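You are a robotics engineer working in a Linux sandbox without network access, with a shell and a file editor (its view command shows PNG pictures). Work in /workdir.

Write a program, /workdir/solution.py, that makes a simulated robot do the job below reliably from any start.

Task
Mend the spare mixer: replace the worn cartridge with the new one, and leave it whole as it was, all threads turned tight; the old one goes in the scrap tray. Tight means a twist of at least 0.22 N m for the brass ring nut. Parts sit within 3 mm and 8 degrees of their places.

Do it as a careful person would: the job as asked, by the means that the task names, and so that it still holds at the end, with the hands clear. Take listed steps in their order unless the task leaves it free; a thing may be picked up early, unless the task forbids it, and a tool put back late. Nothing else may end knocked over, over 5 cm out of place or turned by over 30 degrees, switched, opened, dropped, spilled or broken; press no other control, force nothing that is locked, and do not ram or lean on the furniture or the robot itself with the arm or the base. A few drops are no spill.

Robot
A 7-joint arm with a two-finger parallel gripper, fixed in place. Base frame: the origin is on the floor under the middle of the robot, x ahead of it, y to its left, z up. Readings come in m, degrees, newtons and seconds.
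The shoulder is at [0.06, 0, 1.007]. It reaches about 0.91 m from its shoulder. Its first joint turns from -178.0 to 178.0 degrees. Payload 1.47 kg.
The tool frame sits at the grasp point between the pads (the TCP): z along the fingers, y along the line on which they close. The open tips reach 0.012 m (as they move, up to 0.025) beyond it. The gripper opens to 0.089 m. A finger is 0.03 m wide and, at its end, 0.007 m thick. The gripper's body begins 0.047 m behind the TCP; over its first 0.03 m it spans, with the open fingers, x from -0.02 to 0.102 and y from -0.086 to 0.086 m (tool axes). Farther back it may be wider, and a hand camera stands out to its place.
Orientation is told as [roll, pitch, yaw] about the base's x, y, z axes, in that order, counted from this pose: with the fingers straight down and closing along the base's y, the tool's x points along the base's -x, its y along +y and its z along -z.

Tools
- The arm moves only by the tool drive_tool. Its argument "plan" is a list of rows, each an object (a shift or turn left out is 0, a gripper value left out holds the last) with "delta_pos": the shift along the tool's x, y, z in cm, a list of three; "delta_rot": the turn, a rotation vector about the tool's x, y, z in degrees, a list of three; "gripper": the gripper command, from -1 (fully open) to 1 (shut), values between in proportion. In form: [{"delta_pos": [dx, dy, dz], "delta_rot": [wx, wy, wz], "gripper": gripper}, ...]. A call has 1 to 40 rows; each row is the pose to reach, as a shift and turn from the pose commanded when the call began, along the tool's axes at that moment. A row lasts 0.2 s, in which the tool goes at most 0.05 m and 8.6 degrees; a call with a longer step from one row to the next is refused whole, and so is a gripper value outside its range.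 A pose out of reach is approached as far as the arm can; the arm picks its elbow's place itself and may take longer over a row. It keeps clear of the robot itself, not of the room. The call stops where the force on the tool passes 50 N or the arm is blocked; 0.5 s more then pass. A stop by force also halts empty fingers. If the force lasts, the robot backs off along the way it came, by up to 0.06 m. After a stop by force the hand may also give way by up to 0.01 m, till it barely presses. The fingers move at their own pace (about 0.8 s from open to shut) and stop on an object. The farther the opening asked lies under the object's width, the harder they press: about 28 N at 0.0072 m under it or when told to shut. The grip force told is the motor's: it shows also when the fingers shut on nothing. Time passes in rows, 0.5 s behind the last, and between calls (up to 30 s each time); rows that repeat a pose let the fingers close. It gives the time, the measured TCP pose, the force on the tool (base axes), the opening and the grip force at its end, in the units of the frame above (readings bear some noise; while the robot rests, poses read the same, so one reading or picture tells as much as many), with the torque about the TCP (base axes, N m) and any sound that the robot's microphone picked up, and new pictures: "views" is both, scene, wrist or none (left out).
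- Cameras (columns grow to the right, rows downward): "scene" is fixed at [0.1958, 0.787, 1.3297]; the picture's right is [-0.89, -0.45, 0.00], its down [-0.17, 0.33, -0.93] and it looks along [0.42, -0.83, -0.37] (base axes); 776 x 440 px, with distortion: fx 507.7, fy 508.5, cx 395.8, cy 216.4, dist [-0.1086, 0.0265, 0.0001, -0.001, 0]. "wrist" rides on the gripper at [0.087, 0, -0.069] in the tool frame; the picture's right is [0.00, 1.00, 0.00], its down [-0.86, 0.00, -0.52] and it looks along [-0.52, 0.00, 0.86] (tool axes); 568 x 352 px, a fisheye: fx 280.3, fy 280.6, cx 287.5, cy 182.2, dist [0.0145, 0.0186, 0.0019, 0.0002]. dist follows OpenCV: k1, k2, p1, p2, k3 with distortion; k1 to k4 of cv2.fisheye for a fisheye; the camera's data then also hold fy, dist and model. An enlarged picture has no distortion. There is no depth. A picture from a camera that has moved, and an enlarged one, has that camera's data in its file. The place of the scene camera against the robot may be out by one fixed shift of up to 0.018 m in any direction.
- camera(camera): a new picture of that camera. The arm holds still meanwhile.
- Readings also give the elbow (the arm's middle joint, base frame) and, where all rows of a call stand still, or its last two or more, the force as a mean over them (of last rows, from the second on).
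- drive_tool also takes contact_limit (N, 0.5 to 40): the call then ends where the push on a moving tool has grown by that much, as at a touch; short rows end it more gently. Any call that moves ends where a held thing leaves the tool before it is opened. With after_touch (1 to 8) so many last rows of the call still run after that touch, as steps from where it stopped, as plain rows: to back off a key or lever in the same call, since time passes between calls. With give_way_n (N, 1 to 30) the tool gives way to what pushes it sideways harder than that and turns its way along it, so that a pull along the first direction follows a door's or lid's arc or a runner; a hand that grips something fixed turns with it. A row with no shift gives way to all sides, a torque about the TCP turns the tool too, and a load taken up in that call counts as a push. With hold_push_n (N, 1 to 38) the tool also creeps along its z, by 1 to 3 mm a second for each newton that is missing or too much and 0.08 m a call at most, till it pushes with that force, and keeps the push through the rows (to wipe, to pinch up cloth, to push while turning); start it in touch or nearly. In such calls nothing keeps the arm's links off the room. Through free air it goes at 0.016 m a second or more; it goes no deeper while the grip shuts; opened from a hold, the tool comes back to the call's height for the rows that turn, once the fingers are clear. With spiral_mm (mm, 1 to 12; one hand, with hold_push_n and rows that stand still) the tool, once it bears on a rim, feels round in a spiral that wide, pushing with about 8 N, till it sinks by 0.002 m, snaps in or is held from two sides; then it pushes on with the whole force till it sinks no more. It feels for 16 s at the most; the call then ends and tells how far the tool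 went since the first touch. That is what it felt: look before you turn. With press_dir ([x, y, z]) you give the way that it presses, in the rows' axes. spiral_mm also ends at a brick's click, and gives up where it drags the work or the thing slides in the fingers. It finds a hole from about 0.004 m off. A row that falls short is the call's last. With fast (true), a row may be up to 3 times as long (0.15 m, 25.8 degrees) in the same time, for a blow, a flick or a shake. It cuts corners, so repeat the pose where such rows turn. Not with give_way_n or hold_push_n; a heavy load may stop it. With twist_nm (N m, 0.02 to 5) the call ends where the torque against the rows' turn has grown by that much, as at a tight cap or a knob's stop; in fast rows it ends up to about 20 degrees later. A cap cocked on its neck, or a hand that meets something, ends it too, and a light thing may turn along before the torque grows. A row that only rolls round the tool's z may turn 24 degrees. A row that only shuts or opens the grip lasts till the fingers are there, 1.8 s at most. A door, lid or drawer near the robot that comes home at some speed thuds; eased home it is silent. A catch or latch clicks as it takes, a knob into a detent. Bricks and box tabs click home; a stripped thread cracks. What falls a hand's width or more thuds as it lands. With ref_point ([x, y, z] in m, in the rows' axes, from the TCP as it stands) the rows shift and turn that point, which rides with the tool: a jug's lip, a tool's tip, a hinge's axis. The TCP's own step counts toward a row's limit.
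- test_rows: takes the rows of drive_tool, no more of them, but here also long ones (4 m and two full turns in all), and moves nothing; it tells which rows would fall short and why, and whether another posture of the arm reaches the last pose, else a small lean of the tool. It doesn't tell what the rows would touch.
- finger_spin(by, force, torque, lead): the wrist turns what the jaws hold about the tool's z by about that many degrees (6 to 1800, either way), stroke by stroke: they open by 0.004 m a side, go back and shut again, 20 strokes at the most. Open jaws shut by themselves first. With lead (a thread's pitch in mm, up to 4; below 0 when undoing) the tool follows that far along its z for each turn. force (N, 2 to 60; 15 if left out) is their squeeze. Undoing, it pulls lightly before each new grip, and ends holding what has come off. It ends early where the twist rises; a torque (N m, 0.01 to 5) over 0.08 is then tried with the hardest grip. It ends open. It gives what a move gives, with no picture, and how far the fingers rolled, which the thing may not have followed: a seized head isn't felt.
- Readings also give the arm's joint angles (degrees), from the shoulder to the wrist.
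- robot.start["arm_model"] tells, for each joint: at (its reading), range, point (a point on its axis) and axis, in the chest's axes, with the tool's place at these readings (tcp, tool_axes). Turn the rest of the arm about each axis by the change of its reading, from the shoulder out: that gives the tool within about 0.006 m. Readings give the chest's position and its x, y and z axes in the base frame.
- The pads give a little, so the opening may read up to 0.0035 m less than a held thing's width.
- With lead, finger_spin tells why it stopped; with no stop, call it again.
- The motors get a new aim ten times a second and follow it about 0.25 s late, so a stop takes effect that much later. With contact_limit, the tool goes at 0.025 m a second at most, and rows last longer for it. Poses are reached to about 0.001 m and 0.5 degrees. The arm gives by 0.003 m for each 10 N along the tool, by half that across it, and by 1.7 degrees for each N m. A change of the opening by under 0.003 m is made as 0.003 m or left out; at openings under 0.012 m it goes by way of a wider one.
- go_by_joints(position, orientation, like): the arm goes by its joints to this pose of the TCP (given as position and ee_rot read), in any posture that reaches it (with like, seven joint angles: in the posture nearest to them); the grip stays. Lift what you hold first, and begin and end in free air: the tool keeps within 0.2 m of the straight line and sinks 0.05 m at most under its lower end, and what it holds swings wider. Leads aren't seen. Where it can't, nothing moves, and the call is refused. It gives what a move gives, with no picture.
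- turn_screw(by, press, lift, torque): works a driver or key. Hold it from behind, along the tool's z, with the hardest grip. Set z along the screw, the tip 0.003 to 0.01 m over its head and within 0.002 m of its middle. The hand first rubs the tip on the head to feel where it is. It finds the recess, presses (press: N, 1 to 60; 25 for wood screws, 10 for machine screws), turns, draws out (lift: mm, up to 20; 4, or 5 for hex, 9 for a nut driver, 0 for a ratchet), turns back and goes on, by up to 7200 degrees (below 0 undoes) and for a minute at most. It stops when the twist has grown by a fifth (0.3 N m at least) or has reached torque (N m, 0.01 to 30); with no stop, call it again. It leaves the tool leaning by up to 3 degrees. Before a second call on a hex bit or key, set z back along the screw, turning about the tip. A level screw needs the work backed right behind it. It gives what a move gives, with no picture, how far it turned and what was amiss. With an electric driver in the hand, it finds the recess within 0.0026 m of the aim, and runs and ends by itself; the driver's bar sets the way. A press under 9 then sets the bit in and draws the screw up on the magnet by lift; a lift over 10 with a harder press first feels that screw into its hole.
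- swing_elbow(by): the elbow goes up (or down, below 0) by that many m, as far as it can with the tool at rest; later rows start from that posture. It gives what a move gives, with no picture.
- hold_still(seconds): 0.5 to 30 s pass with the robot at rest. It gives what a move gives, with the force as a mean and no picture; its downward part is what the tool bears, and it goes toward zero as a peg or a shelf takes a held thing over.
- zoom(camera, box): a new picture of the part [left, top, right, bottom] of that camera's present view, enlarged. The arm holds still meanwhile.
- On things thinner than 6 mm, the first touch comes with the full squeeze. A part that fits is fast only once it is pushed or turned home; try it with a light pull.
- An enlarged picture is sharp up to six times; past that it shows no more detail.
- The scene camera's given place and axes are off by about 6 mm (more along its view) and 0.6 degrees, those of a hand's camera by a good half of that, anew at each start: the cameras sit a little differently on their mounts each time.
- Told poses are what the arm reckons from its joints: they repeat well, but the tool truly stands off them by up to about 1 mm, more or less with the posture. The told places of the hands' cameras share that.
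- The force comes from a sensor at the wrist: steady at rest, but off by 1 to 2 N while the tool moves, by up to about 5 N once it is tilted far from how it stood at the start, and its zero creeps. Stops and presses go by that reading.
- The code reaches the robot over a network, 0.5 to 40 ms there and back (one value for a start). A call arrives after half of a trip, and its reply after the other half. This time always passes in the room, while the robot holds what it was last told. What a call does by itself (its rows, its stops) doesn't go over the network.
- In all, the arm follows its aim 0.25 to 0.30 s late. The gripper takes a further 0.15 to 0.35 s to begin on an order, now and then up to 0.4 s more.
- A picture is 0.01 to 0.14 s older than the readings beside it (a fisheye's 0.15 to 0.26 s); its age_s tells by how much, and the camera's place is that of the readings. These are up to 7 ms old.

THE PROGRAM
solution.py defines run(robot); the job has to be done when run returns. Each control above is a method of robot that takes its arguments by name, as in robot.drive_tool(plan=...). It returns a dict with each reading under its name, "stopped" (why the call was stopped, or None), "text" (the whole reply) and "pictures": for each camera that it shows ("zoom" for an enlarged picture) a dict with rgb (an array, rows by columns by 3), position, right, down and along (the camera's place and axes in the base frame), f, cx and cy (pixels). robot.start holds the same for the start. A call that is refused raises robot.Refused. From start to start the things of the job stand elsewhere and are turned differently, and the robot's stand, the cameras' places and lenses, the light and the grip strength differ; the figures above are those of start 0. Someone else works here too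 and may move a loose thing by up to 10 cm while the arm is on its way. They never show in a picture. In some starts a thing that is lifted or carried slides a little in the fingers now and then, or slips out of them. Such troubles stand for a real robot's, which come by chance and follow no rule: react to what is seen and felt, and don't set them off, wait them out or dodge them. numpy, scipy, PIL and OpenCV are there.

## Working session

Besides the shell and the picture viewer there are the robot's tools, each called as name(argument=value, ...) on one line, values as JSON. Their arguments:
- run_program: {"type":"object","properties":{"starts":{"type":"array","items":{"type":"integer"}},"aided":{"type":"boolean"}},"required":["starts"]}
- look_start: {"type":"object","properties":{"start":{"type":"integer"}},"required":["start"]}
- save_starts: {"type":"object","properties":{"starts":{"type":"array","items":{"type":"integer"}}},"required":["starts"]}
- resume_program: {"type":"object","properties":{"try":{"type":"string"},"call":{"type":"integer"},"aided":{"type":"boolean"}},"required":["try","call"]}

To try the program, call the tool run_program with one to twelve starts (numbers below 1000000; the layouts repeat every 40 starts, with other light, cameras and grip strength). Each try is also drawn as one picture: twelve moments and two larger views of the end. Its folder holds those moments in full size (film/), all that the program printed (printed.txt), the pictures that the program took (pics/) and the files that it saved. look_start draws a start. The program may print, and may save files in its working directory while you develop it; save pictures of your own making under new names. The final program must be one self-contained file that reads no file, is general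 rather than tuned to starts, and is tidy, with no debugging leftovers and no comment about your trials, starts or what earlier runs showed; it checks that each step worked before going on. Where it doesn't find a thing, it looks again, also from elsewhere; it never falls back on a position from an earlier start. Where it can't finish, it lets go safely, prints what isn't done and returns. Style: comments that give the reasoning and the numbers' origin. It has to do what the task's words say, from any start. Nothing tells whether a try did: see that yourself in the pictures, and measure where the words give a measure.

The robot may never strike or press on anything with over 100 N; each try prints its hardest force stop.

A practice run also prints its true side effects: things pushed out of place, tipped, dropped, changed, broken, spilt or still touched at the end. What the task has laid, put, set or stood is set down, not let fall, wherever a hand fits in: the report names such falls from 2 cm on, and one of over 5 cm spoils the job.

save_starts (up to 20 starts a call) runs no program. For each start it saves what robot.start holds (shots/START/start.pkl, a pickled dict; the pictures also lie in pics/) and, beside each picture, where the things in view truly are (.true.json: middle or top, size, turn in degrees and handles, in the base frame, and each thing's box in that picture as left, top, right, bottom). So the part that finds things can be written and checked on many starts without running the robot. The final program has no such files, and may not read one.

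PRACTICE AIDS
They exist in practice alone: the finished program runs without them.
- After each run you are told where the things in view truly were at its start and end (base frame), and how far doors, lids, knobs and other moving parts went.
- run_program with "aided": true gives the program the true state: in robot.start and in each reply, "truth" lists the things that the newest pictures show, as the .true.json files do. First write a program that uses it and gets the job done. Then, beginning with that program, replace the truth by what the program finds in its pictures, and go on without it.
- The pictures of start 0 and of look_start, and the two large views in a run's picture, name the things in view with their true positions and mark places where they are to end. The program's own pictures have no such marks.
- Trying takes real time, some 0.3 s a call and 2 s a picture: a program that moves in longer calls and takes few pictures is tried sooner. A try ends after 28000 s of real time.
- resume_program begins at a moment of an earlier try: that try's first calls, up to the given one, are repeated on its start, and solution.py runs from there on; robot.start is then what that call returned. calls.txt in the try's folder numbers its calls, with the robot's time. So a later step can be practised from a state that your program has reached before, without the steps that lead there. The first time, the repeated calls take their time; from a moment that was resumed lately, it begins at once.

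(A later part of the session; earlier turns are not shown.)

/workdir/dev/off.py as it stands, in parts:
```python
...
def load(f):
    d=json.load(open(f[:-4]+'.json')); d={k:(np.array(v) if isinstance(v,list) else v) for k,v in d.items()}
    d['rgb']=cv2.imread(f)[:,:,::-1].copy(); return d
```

```bash
cd /workdir; ls; ls dev tmp runs; cat dev/10_arm.py
```

```text
dev
pics
runs
shots
solution.py
start0
tmp
dev:
10_arm.py
20_see.py
22_parts.py
core0.py
dbg.py
e1.py
e2.py
e3.py
e4.py
e5.py
e6.py
e7.py
e8.py
e9.py
off.py
vlib.py

runs:
002_start1
004_start0
005_start0
006_start0
007_start0
008_start0
009_start0
010_start0
011_start0
012_start0
013_start0
014_start0
015_start0
016_start0

tmp:
cal0.npy
cal0.py
g.jpg
geo.lst
geo.py
geo2.py
geo3.py
geo4.py
grid.py
kin.py
m_scene0.jpg
m_scene1.jpg
m_scene2.jpg
m_scene3.jpg
m_wrist0.jpg
m_wrist1.jpg
m_wrist2.jpg
m_wrist3.jpg
mont.py
tr.py
truths.txt
import math

import cv2
import numpy as np
from scipy.optimize import least_squares
from scipy.spatial.transform import Rotation

MM = 0.001
UP = np.array([0.0, 0.0, 1.0])
FULL_OPEN = 0.089
SHOULDER = np.array([0.06, 0.0, 1.007])


class Trouble(Exception):
    """A step did not work out."""


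def unit(degrees):
    return np.array([math.cos(math.radians(degrees)), math.sin(math.radians(degrees)), 0.0])


def heading(v):
    return math.degrees(math.atan2(v[1], v[0]))


def wrap(degrees, period=360.0):
    return (degrees + period / 2) % period - period / 2


def turned(vector):
    return Rotation.from_rotvec(vector, degrees=True).as_matrix()


def turn_of(matrix):
    return Rotation.from_matrix(matrix).as_rotvec(degrees=True)


def at_height(p, z):
    return np.array([p[0], p[1], z])


class Pose:
    """A frame: its origin p and its axes, the columns of R."""

    def __init__(self, p, R=np.eye(3)):
        self.p, self.R = np.array(p, float), np.array(R, float)

    def __matmul__(self, other):
        return Pose(self.out(other.p), self.R @ other.R)

    def inverse(self):
        return Pose(-self.p @ self.R, self.R.T)

    def out(self, points):
        return np.asarray(points) @ self.R.T + self.p

    def into(self, points):
        return (np.asarray(points) - self.p) @ self.R

    def shifted(self, by):
        return Pose(self.p + by, self.R)

    @property
    def yaw(self):
        return heading(self.R[:, 0])

    @property
    def tilt(self):
        return math.degrees(math.acos(np.clip(self.R[2, 2], -1, 1)))


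def upright(p, yaw=0.0):
    return Pose(p, turned(UP * yaw))


FINGERS_DOWN = np.diag([-1.0, 1.0, -1.0])


def hand_pose(p, yaw, lean=(0.0, 0.0, 0.0)):
    """Fingers down, turned by yaw (the camera is on the side opposite to yaw), then leaned."""
    return Pose(p, turned(lean) @ turned(UP * yaw) @ FINGERS_DOWN)


def yaw_and_lean(pose):
    axis = np.cross(-UP, pose.R[:, 2])
    size = np.linalg.norm(axis)
    lean = axis / max(size, 1e-9) * math.degrees(math.atan2(size, -pose.R[2, 2]))
    return heading((turned(-lean) @ pose.R @ FINGERS_DOWN)[:, 0]), lean


def bearing(p):
    return heading(np.asarray(p) - SHOULDER)


def wrist_angle(p, yaw):
    """How far the last joint stands from the middle of its range."""
    return wrap(yaw - bearing(p) + 180)


class Arm:
    def __init__(self, robot):
        self.robot = robot
        self.reading = robot.start
        self.aim = self.pose

    @property
    def pose(self):
        turn = Rotation.from_euler("xyz", self.reading["ee_rot"], degrees=True).as_matrix()
        return Pose(self.reading["position"], turn @ FINGERS_DOWN)

    @property
    def opening(self):
        return self.reading["opening"]

    def drive(self, poses, opening=None, **options):
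        rows = []
        for pose in poses:
            step = self.aim.inverse() @ pose
            rows.append({"delta_pos": (step.p * 100).tolist(), "delta_rot": turn_of(step.R).tolist()})
        if opening is not None:
            rows[0]["gripper"] = float(np.clip(1 - 2 * opening / FULL_OPEN, -1, 1))
        self.reading = self.robot.drive_tool(plan=rows, **options)
        self.aim = poses[-1]
        return self.reading["stopped"]

    def line(self, goal, step=0.04, turn=8.0):
        (yaw0, lean0), (yaw1, lean1) = yaw_and_lean(self.aim), yaw_and_lean(goal)
        start = self.aim.p
        wrist0, wrist1 = wrist_angle(start, yaw0), wrist_angle(goal.p, yaw1)
        sweep = wrist1 - wrist0 + wrap(bearing(goal.p) - bearing(start))
        count = max(1, math.ceil(np.linalg.norm(goal.p - start) / step),
                    math.ceil((abs(sweep) + np.linalg.norm(lean1 - lean0)) / turn))
        return [hand_pose(start + (goal.p - start) * s, yaw0 + sweep * s, lean0 + (lean1 - lean0) * s)
                for s in np.arange(1, count + 1) / count]

    def move(self, goal, opening=None, step=0.04):
        poses = self.line(goal, step) + [goal]
        for first in range(0, len(poses), 40):
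            if self.drive(poses[first:first + 40], opening):
                self.aim = self.pose
                raise Trouble("the arm was stopped on its way: %s" % self.reading["stopped"])

    def settle(self, goal, within=0.3 * MM):
        run_up = 4 * MM * (unit(bearing(goal.p) + 90) + UP)
        aim = goal
        self.move(aim.shifted(run_up))
        for k in range(5):
            self.drive([aim.shifted(run_up), aim.shifted(run_up), aim, aim])
            miss = goal.p - self.pose.p
            if np.linalg.norm(miss[:2]) < within:
                break
            aim = aim.shifted(miss * (1.0 if k == 0 else 0.6))
        return k, np.round(miss * 1000, 1)

    def feel(self, depth, limit, step=0.005, **options):
        start = self.aim
        count = math.ceil(abs(depth) / step)
        stopped = self.drive([start.shifted(-UP * depth * (i + 1) / count) for i in range(count)], contact_limit=limit, **options)
        if stopped:
            self.aim = Pose(at_height(start.p, self.pose.p[2]), start.R)
        return stopped

    def rise(self, by, step=0.03):
        self.move(self.aim.shifted(UP * by), step=step)

    def grip(self, opening):
        self.drive([self.aim], opening)

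    def roll(self, by, pitch=0.0, step=20.0, **options):
        """Turns about the vertical, anticlockwise from above."""
        start = self.aim
        count = math.ceil(abs(by) / step)
        along = lambda a: Pose(start.p + UP * pitch * a / 360, turned(UP * a) @ start.R)
        stopped = self.drive([along(by * (i + 1) / count) for i in range(count)], **options)
        done = by
        if stopped:
            done = by / 2 + wrap(self.pose.yaw - start.yaw - by / 2)
            self.aim = along(done)
        return done, stopped
```

```bash
cd /workdir; cat dev/20_see.py; cat dev/22_parts.py; cat dev/vlib.py; cat dev/dbg.py; cat dev/e9.py; cat tmp/cal0.py; cat tmp/tr.py; cat tmp/grid.py
```

```text
class View:
    """One picture of the wrist camera."""

    def __init__(self, picture, mount_error, hand=None, opening=FULL_OPEN):
        axes = np.array([picture["right"], picture["down"], picture["along"]]).T
        self.told = Pose(picture["position"], Rotation.from_matrix(axes).as_matrix())
        self.camera = self.told @ mount_error
        self.hand, self.opening = hand, opening
        self.rgb = np.asarray(picture["rgb"], np.float32)
        self.focal = np.array([picture["f"], picture.get("fy", picture["f"])])
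        self.centre = np.array([picture["cx"], picture["cy"]])
        self.fisheye = picture["dist"] if picture.get("model") == "fisheye" else None
        self.edge_maps = {}

    def project(self, points):
        v = self.camera.into(points)
        if self.fisheye is None:
            return v[..., :2] / np.maximum(v[..., 2:], 1e-4) * self.focal + self.centre
        off = np.hypot(v[..., :1], v[..., 1:2]) + 1e-9
        angle = np.arctan2(off, v[..., 2:])
        angle = angle * (1 + sum(k * angle ** (2 * i + 2) for i, k in enumerate(self.fisheye)))
        return v[..., :2] / off * angle * self.focal + self.centre

    def inside(self, pixels, border=3):
        size = np.array(self.rgb.shape[1::-1])
        return np.all((pixels > border) & (pixels < size - 1 - border), axis=-1)

    def pixel_size(self, point):
        """The length that one pixel spans at that point."""
        around = self.project(point + MM * np.array([[0, 0, 0], self.camera.R[:, 0]]))
        return MM / max(np.linalg.norm(around[1] - around[0]), 1e-3)

    def edges(self, width):
        """Thin edges spread over about `width` pixels, as (cos, sin) of twice their direction."""
        level = max(0, round(2 * math.log2(max(width, 1.0))))
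        if level not in self.edge_maps:
            width = 2 ** (level / 2)
            smooth = min(2.0, max(0.8, width / 2))
            image = cv2.GaussianBlur(np.log(self.rgb + 20), (0, 0), smooth)
            gx, gy = (cv2.Sobel(image, -1, *order) for order in ((1, 0), (0, 1)))
            cos2, sin2 = (gx * gx - gy * gy).sum(2), 2 * (gx * gy).sum(2)
            size = np.hypot(cos2, sin2) + 1e-12
            strength = np.sqrt(size)
            angle = np.arctan2(sin2, cos2) / 2
            nx, ny = np.cos(angle), np.sin(angle)
            y, x = np.indices(size.shape, np.float32)
            ridge = np.ones(size.shape, bool)
            for side in (-1, 1):
                ridge &= strength >= cv2.remap(strength, x + side * nx, y + side * ny, cv2.INTER_LINEAR,
                                               borderMode=cv2.BORDER_REPLICATE)
            grain = max(np.percentile(strength, 35), 0.02 / smooth)
            weight = ridge * np.clip((strength / grain - 2) / 4, 0, 1) / size
            weight *= np.maximum(abs(nx), abs(ny)) ** -1
            maps = np.dstack([cos2 * weight, sin2 * weight]).astype(np.float32)
            self.edge_maps[level] = cv2.GaussianBlur(maps, (0, 0), width) * (2.5 * width), width
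        return self.edge_maps[level]

    def support(self, pixels, normals, width):
        """How well the picture shows an edge across each normal at each pixel: -1 to 1."""
        found = lookup(self.edges(width)[0], pixels)
        nx, ny = normals[..., 0], normals[..., 1]
        return found[..., 0] * (nx * nx - ny * ny) + found[..., 1] * (2 * nx * ny)


def lookup(image, pixels):
    grid = pixels.reshape(-1, pixels.shape[-2], 2).astype(np.float32)
    parts = [cv2.remap(image, grid[i:i + 30000], None, cv2.INTER_LINEAR) for i in range(0, len(grid), 30000)]
    return np.concatenate(parts).reshape(pixels.shape[:-1] + image.shape[2:])


class Shape:
    """A thing as turned outlines (radius, height), boxes and marks; given in mm."""

    CELL = 0.1 * MM

    def __init__(self, outlines=(), boxes=(), cuts=(), plain=(), marks=(), spacing=1.2):
        self.boxes, self.cuts, self.plain = (np.reshape(b, (-1, 3, 2)) * MM for b in (boxes, cuts, plain))
        self.spacing = spacing * MM
        self.section = np.zeros((1900, 320), np.uint8)
        rings, self.walls = [np.array(m) * MM for m in marks], []
        for outline in (np.array(o) * MM for o in outlines):
            cv2.fillPoly(self.section, [np.round(outline / self.CELL).astype(np.int32)], 1)
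            rings += [(0, 0, z, r) for r, z in outline if r > 0]
            self.walls += [(a, b) for a, b in zip(outline, outline[1:])
                           if b[1] - a[1] > 2 * MM + 3 * abs(b[0] - a[0]) and a[0] > 0]
        self.section = cv2.erode(self.section, np.ones((5, 5), np.uint8)).astype(bool)
        points, tangents = [np.zeros((0, 3))], [np.zeros((0, 3))]
        for x, y, z, r in rings:
            a = np.linspace(0, 2 * np.pi, int(2 * np.pi * r / self.spacing), endpoint=False)
            ring = np.stack([x + r * np.cos(a), y + r * np.sin(a), z + 0 * a], 1)
            keep = ~self.within(self.cuts, ring, 0)
            points.append(ring[keep])
            tangents.append(np.stack([-np.sin(a), np.cos(a), 0 * a], 1)[keep])
        for index, box in enumerate(np.concatenate([self.boxes, self.cuts])):
            corners = np.array(np.meshgrid(*box)).reshape(3, -1).T
            for a in corners:
                for b in corners:
                    if np.count_nonzero(b - a) == 1 and (b - a).sum() > 0:
                        line, along = self.line(a, b, 0.5)
                        points.append(line)
                        tangents.append(along)
        self.points, self.tangents = np.concatenate(points), np.concatenate(tangents)

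    def line(self, a, b, density=1.0):
        length = np.linalg.norm(b - a)
        count = int(np.clip(length / (self.spacing * density), 1, 60))
        steps = (np.arange(count)[:, None] + 0.5) / count
        return a + (b - a) * steps, np.tile((b - a) / length, (count, 1))

    @staticmethod
    def within(boxes, points, shrink):
        hit = np.zeros(points.shape[:-1], bool)
        for box in boxes:
            hit |= np.all((points > box[:, 0] + shrink) & (points < box[:, 1] - shrink), axis=-1)
        return hit

    def solid(self, points):
        r = (np.hypot(points[..., 0], points[..., 1]) / self.CELL + 0.5).astype(int)
        z = np.floor(points[..., 2] / self.CELL + 0.5).astype(int)
        rows, columns = self.section.shape
        hit = self.section[np.clip(z, 0, rows - 1), np.minimum(r, columns - 1)] & (z > 0)
        hit &= ~self.within(self.cuts, points, -0.2 * MM)
        return hit | self.within(self.boxes, points, 0.2 * MM) | self.within(self.plain, points, 0)

    def edges(self, eye):
        """Its creases, and the outlines of its round walls as seen from `eye`."""
        points, tangents = [self.points], [self.tangents]
        for (r0, z0), (r1, z1) in self.walls:
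            far = math.hypot(eye[0], eye[1])
            if far > r0:
                for side in (-1, 1):
                    way = unit(heading(eye) + side * math.degrees(math.acos(r0 / far)))
                    line, along = self.line(way * r0 + UP * z0, way * r1 + UP * z1)
                    points.append(line)
                    tangents.append(along)
        return np.concatenate(points), np.concatenate(tangents)


SIGHT_STEPS = np.concatenate([np.arange(0.5, 6, 0.7), np.arange(6, 50, 1.8), np.arange(50, 150, 4)]) * MM


def hidden(points, eye, solids):
    """Which points the solids, given as (shape, pose), hide from the eye."""
    way = eye - points
    far = np.linalg.norm(way, axis=1, keepdims=True)
    sight = points[:, None] + (way / far)[:, None] * np.minimum(SIGHT_STEPS, far)[..., None]
    blocked = np.zeros(len(points), bool)
    for shape, pose in solids:
        blocked |= shape.solid(pose.into(sight)).any(1)
    return blocked


def visible_edges(view, thing, pose, others=()):
    """The edges of a thing, a list of (shape, height), that the view shows; in the thing's frame."""
    eye = pose.into(view.camera.p)
    parts = [shape.edges(eye - UP * height) for shape, height in thing]
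    points = np.concatenate([p + UP * height for (p, _), (_, height) in zip(parts, thing)])
    tangents = np.concatenate([t for _, t in parts])
    world = pose.out(points)
    keep = view.inside(view.project(world)) & ~view.behind_hand(world)
    solids = [(shape, pose @ Pose(UP * height)) for shape, height in thing] + list(others)
    keep[keep] = ~hidden(world[keep], view.camera.p, solids)
    return points[keep], tangents[keep]


def image_edges(view, points, tangents):
    pixels = view.project(points)
    along = view.project(points + 0.2 * MM * tangents) - pixels
    return pixels, along[..., ::-1] * [1, -1] / (np.linalg.norm(along, axis=-1, keepdims=True) + 1e-9)


def fit(views, thing, pose, slack, start=1.5 * MM, frame=np.eye(3), others=(), prior=None):
    """Pulls the thing's edges onto those of the pictures. Returns its pose and the share of edges found."""
    slack = np.array(slack, float) * np.repeat([MM, math.pi / 180], 3)
    free = slack > 0
    prior = prior or pose
    width = start
    while True:
        seen = [(view, *visible_edges(view, thing, pose, others)) for view in views]
        seen = [s for s in seen if len(s[1]) >= 30]
        if not seen:
            return pose, 0.0
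        finest = max(0.12 * MM, min(view.pixel_size(pose.out(points.mean(0))) for view, points, _ in seen))
        for _ in range(6):
            strayed = np.concatenate([(pose.p - prior.p) @ frame, np.radians(turn_of(pose.R @ prior.R.T)) @ frame])
            stiffness = np.diag(slack[free] ** -2.0)
            pull = -stiffness @ strayed[free]
            support = []
            for view, points, tangents in seen:
                world = pose.out(points)
                pixels, normals = image_edges(view, world, tangents @ pose.R.T)
                spread = view.edges(width / view.pixel_size(world.mean(0)))[1]
                before, here, after = (np.maximum(view.support(pixels + normals * spread * s, normals, spread), 0)
                                       for s in (-0.5, 0, 0.5))
                shift = np.stack([((view.project(world + 0.1 * MM * axis) - pixels) * normals).sum(1)
                                  for axis in frame.T], 1) / (0.1 * MM)
                effect = np.hstack([shift, np.cross((world - pose.p) @ frame, shift)])[:, free]
                trust = 0.1 / spread ** 2 / np.maximum(here, 1)
                stiffness = stiffness + effect.T @ (effect * (here * trust)[:, None])
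                pull = pull + effect.T @ ((after - before) * spread * trust)
                support.append(np.minimum(here, 1))
            step = np.zeros(6)
            step[free] = 1.4 * np.linalg.solve(stiffness, pull)
            pose = Pose(pose.p + frame @ step[:3], turned(np.degrees(frame @ step[3:])) @ pose.R)
        if width <= finest * 1.2:
            return pose, float(np.concatenate(support).mean())
        width = max(width / 2, finest)


CARTRIDGE = Shape([[(0, 0), (14.5, 0), (15, 0.5), (15, 34), (10.5, 34), (10.5, 42.8), (9.3, 44), (0, 44)]],
                  boxes=[[-4.5, 4.5, -4.5, 4.5, 44, 64], [-3, 3, -18, -14, 0, 20]])
NUT = Shape([[(19.5, 0), (22, 0), (22.5, 0.6), (22.7, 29), (22, 30), (11.8, 30), (11.3, 29), (11.3, 26), (19.5, 26)]])
DOME = Shape([[(25, 0), (26.5, 0), (26.5, 40), (25, 43), (18.2, 47), (13.1, 47), (12.6, 45.5), (25, 41)]])
LEVER = Shape([[(0, 0), (21, 0), (21, 17), (20, 22), (13.2, 26), (0, 26)]],
              boxes=[[20, 88, -8, 8, 18, 24]], marks=[(0, 4, 26.2, 2.5), (0, -4, 26.2, 2.5)])
BODY = Shape([[(0, 30), (30, 30), (30, 35), (27, 38), (27, 104), (26.3, 105), (19, 105), (19, 124.5), (18.3, 125.7), (16.3, 125.7), (15.7, 124.5), (15.7, 105), (0, 105)]],
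             boxes=[[-45, 115, -60, 60, 0, 30]], cuts=[[-3.8, 3.8, -19, -15.5, 105, 125.7]], plain=[[20, 168, -11, 11, 50, 125]])
import sys,glob,json,pickle; sys.path.insert(0,'/workdir/dev')
from off import load
for _f in sorted(glob.glob('/workdir/dev/[1-2][0-9]_*.py')): exec(compile(open(_f).read(),_f,'exec'))
_x=np.load('/workdir/tmp/cal0.npy'); CAL0=Pose(_x[:3],Rotation.from_rotvec(_x[3:]).as_matrix())
np.set_printoptions(precision=2,suppress=True,linewidth=200)
def draw(view,thing,pose,others=(),scale=1,crop=None):
    im=cv2.resize(np.clip(view.rgb[:,:,::-1],0,255).astype(np.uint8),None,fx=scale,fy=scale,interpolation=cv2.INTER_CUBIC)
    p,t=visible_edges(view,thing,pose,others); u=(view.project(pose.out(p))+0.5)*scale-0.5
    for a in u: cv2.circle(im,tuple(np.round(a*16).astype(int)),12,(0,255,0),-1,cv2.LINE_AA,4)
    return im
def mont(ims,cols,f='/workdir/tmp/g.jpg',w=None):
    w=w or ims[0].shape[1]; h=int(ims[0].shape[0]*w/ims[0].shape[1]); ims=[cv2.resize(i,(w,h),interpolation=cv2.INTER_AREA) for i in ims]
    while len(ims)%cols: ims.append(ims[0]*0)
    cv2.imwrite(f,np.vstack([np.hstack(ims[i:i+cols]) for i in range(0,len(ims),cols)]),[1,92])
def say(arm,tag):
    r=arm.reading
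    print(tag,'t',r['clock'],'p',r['position'],r['ee_rot'],'F',r['force'],'M',r['torque'],'o',r['opening'], [l[:60] for l in r['text'].split('\n') if l.split(':')[0] not in ('clock','position','ee_rot','force','torque','opening','grasp_force','joint angles','elbow','chest position','chest axes') and 'joints allow' not in l])
def tru(robot,*names):
    T=robot.camera(camera='scene').get('truth',[])
    print('    ',[(t['name'][:9],t['centre'],t['yaw'],t.get('tilt')) for t in T if any(k in t['name'] for k in names) and 'centre' in t and 'yaw' in t])
def zoom_at(arm,P,size):
    cam=arm.pose@Pose([0.087,0,-0.069],np.array([[0,1,0],[-0.855,0,-0.518],[-0.518,0,0.855]]).T)
    v=cam.into(P); th=math.atan2(np.hypot(v[0],v[1]),v[2]); u=v[:2]/np.hypot(v[0],v[1])*th*280+[287.5,182]
    h=max(48,size/np.linalg.norm(v)*280); u=np.clip(u,h,np.array([568,352])-h)
    return arm.robot.zoom(camera='wrist',box=[int(u[0]-h),int(u[1]-h),int(u[0]+h),int(u[1]+h)])['pictures']['zoom']
import pickle
def run(robot):
    arm=Arm(robot); D={}
    d=np.array([0.67113,0.09389,0]); yaw=-145.3
    def tour(name,c,z,size,ys=(-60,-145,-230,-315),h=0.03):
        D[name]=[]
        for k,y in enumerate(ys):
            arm.move(hand_pose(at_height(c,z+h)+(0.035*unit(y) if k%2 else 0),y),FULL_OPEN); D[name].append(zoom_at(arm,at_height(c,z-0.02),size))
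        arm.move(hand_pose(at_height(c,z+h),yaw))
    def take(z,w):
        arm.move(hand_pose(at_height(d,1.085),yaw),w); print(arm.settle(hand_pose(at_height(d,z),yaw))); arm.grip(0); say(arm,'grip')
    def park(P,z):
        arm.move(hand_pose(at_height(d,1.09),yaw),step=0.01); arm.move(hand_pose(at_height(P,1.09),yaw)); arm.move(hand_pose(at_height(P,z+0.01),yaw)); arm.feel(0.04,2); say(arm,'down'); arm.grip(0.08); arm.rise(0.05)
    def back(): arm.move(hand_pose(at_height(arm.aim.p,1.09),yaw)); arm.move(hand_pose(at_height(d,1.09),yaw))
    arm.reading=robot.hold_still(seconds=0.5); arm.aim=arm.pose
    arm.rise(0.04,0.01); P=[0.66,-0.22]; park(P,0.915); tour('nut',P,0.895,0.04); back()
    tour('on_cart',d,1.034,0.045)
    take(1.018,0.05); park([0.639,0.318],0.927); back()
    tour('on_neck',d,0.991,0.04,h=0.04)
    D['board']=[]
    for y in (-60,-145,-230,-315):
        arm.move(hand_pose([0.6,0.05,1.13],y)); D['board'].append(zoom_at(arm,[0.63,0.06,0.92],0.16))
    arm.move(hand_pose([0.6,0.1,1.1],-180))
import sys; sys.path.insert(0,'/workdir/dev')
from off import *
from scipy.optimize import least_squares
from scipy.spatial.transform import Rotation as Rot
fs=sorted(glob.glob('runs/012_start0/pics/*zoom.png'))[:11]
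obs=[]
for f in fs:
    d=load(f); im=cv2.GaussianBlur(d['rgb'].astype(np.float32),(0,0),1)
    s=im.sum(2)+10
    out=[]
    R=np.array([d['right'],d['down'],d['along']]); v=R@([.672,.095,1.045]-d['position']); u0=v[:2]/v[2]*d['f']+[d['cx'],d['cy']]
    yy,xx=np.mgrid[:568,:568]; near=np.hypot(xx-u0[0],yy-u0[1])<0.011*d['f']/v[2]
    for m in ((im[...,0]-np.maximum(im[...,1],im[...,2]))/s,(im[...,2]-im[...,0])/s):
        m=(m-np.median(m[near]))*near; m=m>0.5*m.max()
        n,lab,st,c=cv2.connectedComponentsWithStats(m.astype(np.uint8))
        k=1+np.argmax(st[1:,4]); out.append(c[k])
    obs.append((d,np.array(out)))
def proj(d,x,P):
    R=np.array([d['right'],d['down'],d['along']])
    v=((P-d['position'])@R.T-x[:3])@Rot.from_rotvec(x[3:6]).as_matrix()
    return v[:,:2]/v[:,2:]*d['f']+[d['cx'],d['cy']], v[:,2:]/d['f']
def res(x):
    P=np.array([[x[6],x[7],1.045],[x[8],x[9],1.045]])
    return np.concatenate([((proj(d,x,P)[0]-u)*proj(d,x,P)[1]*1000).ravel() for d,u in obs])
s=least_squares(res,[0,0,0,0,0,0,.67,.095,.67,.095],x_scale=0.001)
np.set_printoptions(precision=3,suppress=True)
print(s.x[:3]*1000,np.degrees(s.x[3:6]),s.x[6:]*1000,np.linalg.norm(s.x[6:8]-s.x[8:]),(s.x[6:8]+s.x[8:])/2*1000, np.degrees(np.arctan2(*(s.x[8:]-s.x[6:8])[::-1])));print(res(s.x).reshape(-1,4))
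np.save('tmp/cal0.npy',s.x[:6])
import pickle, json, numpy as np
def truth(s):
    T={}
    for c in ['scene','wrist']:
        for t in json.load(open(f'/workdir/shots/{s}/pics/000_{c}.true.json'))['things']:
            T[t['name']]=t
    return T
if __name__=='__main__':
  for s in range(40):
    d=pickle.load(open(f'shots/{s}/start.pkl','rb'))
    T=truth(s)
    g=lambda n:(T[n].get('centre',T[n].get('top')),T[n]['yaw']) if n in T else None
    print(s,np.round(d['position'],2),'dome',g('chrome dome'),'new',g('new cartridge'),'tray',g('mixer scrap'),[k for k in T if k not in('chrome dome','new cartridge','mixer scrap','spare mixer','mixer lever','scrap tray')], T['spare mixer']['size']==[0.228,0.12,0.126])
import sys, cv2, numpy as np
out=sys.argv[1]; cols=int(sys.argv[2]); w=int(sys.argv[3]); fs=sys.argv[4:]
ims=[]
for f in fs:
    im=cv2.imread(f); h=int(im.shape[0]*w/im.shape[1]); im=cv2.resize(im,(w,h),interpolation=cv2.INTER_AREA if w<im.shape[1] else cv2.INTER_CUBIC)
    p=f.split('/'); cv2.putText(im,(p[-3] if len(p)>2 else '')+' '+p[-1][:-4],(3,14),0,0.5,(0,0,255),1); ims.append(im)
rows=[]
for i in range(0,len(ims),cols):
    r=ims[i:i+cols]; H=max(x.shape[0] for x in r)
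    r=[np.pad(x,((0,H-x.shape[0]),(0,0),(0,0))) for x in r]
    while len(r)<cols: r.append(r[0]*0)
    rows.append(np.hstack(r))
cv2.imwrite(out,np.vstack(rows))
```

```bash
cd /workdir; cat dev/off.py; cat tmp/kin.py; cat tmp/truths.txt | cut -c1-260 | head -45; python -c "
import pickle
d=pickle.load(open('shots/0/start.pkl','rb')); print(d.keys()); print(d['arm_model']); print({k:(v if k!='rgb' else v.shape) for k,v in d['pictures']['wrist'].items()})"; cat shots/0/pics/000_scene.true.json | head -c 3000
```

```text
import json, glob, cv2, numpy as np
def load(f):
    d=json.load(open(f[:-4]+'.json')); d={k:(np.array(v) if isinstance(v,list) else v) for k,v in d.items()}
    d['rgb']=cv2.imread(f)[:,:,::-1].copy(); return d
import pickle, numpy as np
from scipy.spatial.transform import Rotation as Rot
from scipy.optimize import least_squares
d=pickle.load(open('/workdir/shots/0/start.pkl','rb')); M=d['arm_model']
def fk(q):
    R=np.eye(3); t=np.zeros(3); pts=[]
    for a,p,q0,qi in zip(M['axis'],M['point'],M['at'],q):
        a=np.array(a)/np.linalg.norm(a); p=np.array(p)
        pts.append(R@p+t)
        r=Rot.from_rotvec(a*np.radians(qi-q0)).as_matrix()
        t=t+R@(p-r@p); R=R@r
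    return R@np.array(M['tcp'])+t+[0,0,1.007], R@np.array(M['tool_axes']).T, np.array(pts)+[0,0,1.007]
if __name__=='__main__':
    print(fk([0]*7)); print(fk([12.1, 48.4, -16.1, 19.9, 12.9, 112.2, -173.7]))
    for r in [0.58,0.6,0.62,0.63,0.64,0.65,0.66,0.68]:
      for pitch in [0,10,20]:
        best=None
        for z in np.arange(0.9,1.5,0.005):
            def f(x):
                p,R,_=fk([0,x[0],0,x[1],0,x[2],0]); return [p[0]-0.06-r,p[2]-z,R[0,2]-np.sin(np.radians(pitch)),0.1*(R[2,2]+np.cos(np.radians(pitch)))]
            s=least_squares(f,[30,60,90],bounds=([-116,-3,-95],[118,181,178]))
            if s.cost>1e-7: break
            best=(z,s.x)
        print(r,pitch,best)
0 [0.2864, 0.2611, 1.2723] [0.0, 0.0, -0.1] cam [0.1958 0.787  1.3297] [0.0, 0.0, 1.0069]
     spare mixer [0.628, 0.064, 0.928] [0.228, 0.12, 0.126] -145.0 [0.865, 0.991]
     new cartridge [0.543, 0.258, 0.897] [0.03, 0.033, 0.064] 66.0 [0.865, 0.929]
     chrome dome [0.672, 0.095, 0.994] [0.053, 0.053, 0.047] -145.0 [0.97, 1.017]
     mixer lever [0.644, 0.076, 1.032] [0.109, 0.042, 0.026] -145.0 [1.019, 1.045]
     mixer scrap [0.639, 0.318, 0.869] [0.074, 0.074] -32.0 None
1 [0.3712, 0.2763, 1.2024] [0.0, 0.0, -0.1] cam [ 0.3456 -0.5884  1.308 ] [-0.0001, 0.0, 1.007]
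     spare mixer [0.69, 0.007, 0.928] [0.228, 0.12, 0.126] -77.0 [0.865, 0.991]
     new cartridge [0.555, 0.206, 0.897] [0.03, 0.033, 0.064] -58.0 [0.865, 0.929]
     chrome dome [0.677, 0.06, 0.994] [0.053, 0.053, 0.047] -77.0 [0.97, 1.017]
     mixer lever [0.685, 0.027, 1.032] [0.109, 0.042, 0.026] -77.0 [1.019, 1.045]
     mixer scrap [0.69, 0.3, 0.869] [0.074, 0.074] -90.0 None
2 [0.3871, 0.2917, 1.2004] [0.0, 0.1, 0.0] cam [ 1.0797 -0.3363  1.3137] [0.0, 0.0, 1.0071]
     spare mixer [0.574, -0.037, 0.928] [0.228, 0.12, 0.126] -85.0 [0.865, 0.991]
     new cartridge [0.677, 0.15, 0.897] [0.03, 0.033, 0.064] -176.0 [0.865, 0.929]
     chrome dome [0.569, 0.017, 0.994] [0.053, 0.053, 0.047] -85.0 [0.97, 1.017]
     mixer lever [0.572, -0.017, 1.032] [0.109, 0.042, 0.026] -85.0 [1.019, 1.045]
     mixer scrap [0.64, 0.25, 0.869] [0.074, 0.074] -90.0 None
     scrap tray [0.64, 0.25, 0.876] [0.08, 0.08, 0.022] -90.0 [0.865, 0.887]
3 [0.3024, 0.1059, 1.2746] [-0.1, 0.0, -0.1] cam [ 0.6539 -0.7705  1.2624] [0.0002, -0.0001, 1.0071]
     spare mixer [0.57, -0.161, 0.928] [0.228, 0.12, 0.126] -122.0 [0.865, 0.991]
     new cartridge [0.499, 0.023, 0.897] [0.03, 0.033, 0.064] 68.0 [0.865, 0.929]
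     chrome dome [0.599, -0.115, 0.994] [0.053, 0.053, 0.047] -122.0 [0.97, 1.017]
     mixer lever [0.581, -0.143, 1.032] [0.109, 0.042, 0.026] -122.0 [1.019, 1.045]
     mixer scrap [0.456, 0.141, 0.869] [0.074, 0.074] 168.0 None
     scrap tray [0.456, 0.141, 0.876] [0.08, 0.08, 0.022] 168.0 [0.865, 0.887]
4 [0.3122, 0.0727, 1.3018] [0.0, -0.1, 0.0] cam [ 0.4086 -0.7824  1.2262] [0.0, 0.0, 1.007]
     spare mixer [0.65, -0.16, 0.928] [0.228, 0.12, 0.126] -82.0 [0.865, 0.991]
     new cartridge [0.558, 0.136, 0.897] [0.03, 0.033, 0.064] -158.0 [0.865, 0.929]
     chrome dome [0.642, -0.107, 0.994] [0.053, 0.053, 0.047] -82.0 [0.97, 1.017]
     mixer lever [0.647, -0.14, 1.032] [0.109, 0.042, 0.026] -82.0 [1.019, 1.045]
     mixer scrap [0.64, 0.15, 0.869] [0.074, 0.074] -90.0 None
5 [0.2973, 0.3302, 1.2096] [-0.1, 0.0, 0.0] cam [-0.0054 -0.4934  1.356 ] [-0.0002, -0.0001, 1.0071]
     spare mixer [0.599, -0.043, 0.928] [0.228, 0.12, 0.126] -77.0 [0.865, 0.991]
     new cartridge [0.454, 0.172, 0.897] [0.03, 0.033, 0.064] 88.0 [0.865, 0.929]
     chrome dome [0.587, 0.01, 0.994] [0.053, 0.053, 0.047] -77.0 [0.97, 1.017]
     mixer lever [0.595, -0.023, 1.032] [0.109, 0.042, 0.026] -77.0 [1.019, 1.045]
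     mixer scrap [0.617, 0.163, 0.869] [0.074, 0.074] 29.0 None
6 [0.4293, -0.0771, 1.2237] [-0.1, 0.0, 0.0] cam [ 0.8313 -0.5386  1.3779] [-0.0, 0.0002, 1.0071]
     spare mixer [0.533, -0.094, 0.928] [0.228, 0.12, 0.126] -110.0 [0.865, 0.991]
     new cartridge [0.425, 0.118, 0.897] [0.03, 0.033, 0.064] 162.0 [0.865, 0.929]
     chrome dome [0.551, -0.043, 0.994] [0.053, 0.053, 0.047] -110.0 [0.97, 1.017]
     mixer lever [0.54, -0.074, 1.032] [0.109, 0.042, 0.026] -110.0 [1.019, 1.045]
     mixer scrap [0.48, 0.245, 0.869] [0.074, 0.074] 38.0 None
     water bottle cap [0.73, -0.14, 1.075] [0.032, 0.032, 0.013] -90.0 [1.068, 1.081]
dict_keys(['stopped', 'text', 'clock', 'position', 'ee_rot', 'force', 'torque', 'opening', 'grasp_force', 'joint angles', 'elbow', 'chest position', 'chest axes', 'pictures', 'arm_model'])
{'at': [51.76, -11.79, -2.05, 76.87, -0.49, 114.91, -130.4], 'range': [[-175.0, 175.0], [-116.0, 118.0], [-175.0, 175.0], [-3.0, 181.0], [-175.0, 175.0], [-95.0, 178.0], [-175.0, 175.0]], 'point': [[0.06, 0.0, 0.0], [0.06, 0.0, 0.0], [0.0229, -0.047, 0.2868], [0.0562, -0.0078, 0.2975], [0.237, 0.2033, 0.5121], [0.237, 0.2033, 0.5121], [0.2863, 0.2611, 0.4151]], 'axis': [[0.0, 0.0, 1.0], [-0.7854, 0.6189, 0.0], [-0.1265, -0.1605, 0.9789], [-0.7633, 0.646, 0.0073], [0.5883, 0.6903, 0.4212], [-0.761, 0.6488, -0.0004], [0.0003, -0.0003, -1.0]], 'slides': [False, False, False, False, False, False, False], 'tcp': [0.2864, 0.2611, 0.2653], 'tool_axes': [[-1.0, 0.0008, -0.0003], [0.0008, 1.0, -0.0003], [0.0003, -0.0003, -1.0]]}
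{'position': array([0.1987, 0.2609, 1.342 ]), 'right': array([ 0.0011,  1.    , -0.001 ]), 'down': array([ 8.554e-01, -6.000e-04,  5.180e-01]), 'along': array([ 0.518 , -0.0014, -0.8554]), 'f': 280.3, 'cx': 287.5, 'cy': 182.2, 'fy': 280.6, 'dist': array([0.0145, 0.0186, 0.0019, 0.0002]), 'model': 'fisheye', 'age_s': 0.207, 'rgb': (352, 568, 3)}
{"time_s": 0.0, "things": [{"name": "spare mixer", "centre": [0.628, 0.064, 0.928], "size": [0.228, 0.12, 0.126], "yaw": -145.0, "tilt": 0, "foot_top_z": [0.865, 0.991], "box": [303, 211, 426, 293]}, {"name": "new cartridge", "centre": [0.543, 0.258, 0.897], "size": [0.03, 0.033, 0.064], "yaw": 66.0, "tilt": 0, "foot_top_z": [0.865, 0.929], "box": [339, 302, 361, 345]}, {"name": "chrome dome", "centre": [0.672, 0.095, 0.994], "size": [0.053, 0.053, 0.047], "yaw": -145.0, "tilt": 0, "foot_top_z": [0.97, 1.017], "box": [318, 200, 350, 231]}, {"name": "mixer lever", "centre": [0.644, 0.076, 1.032], "size": [0.109, 0.042, 0.026], "yaw": -145.0, "tilt": 0, "foot_top_z": [1.019, 1.045], "box": [321, 184, 383, 203]}, {"name": "mixer scrap", "top": [0.639, 0.318, 0.869], "size": [0.074, 0.074], "yaw": -32.0}]}
```

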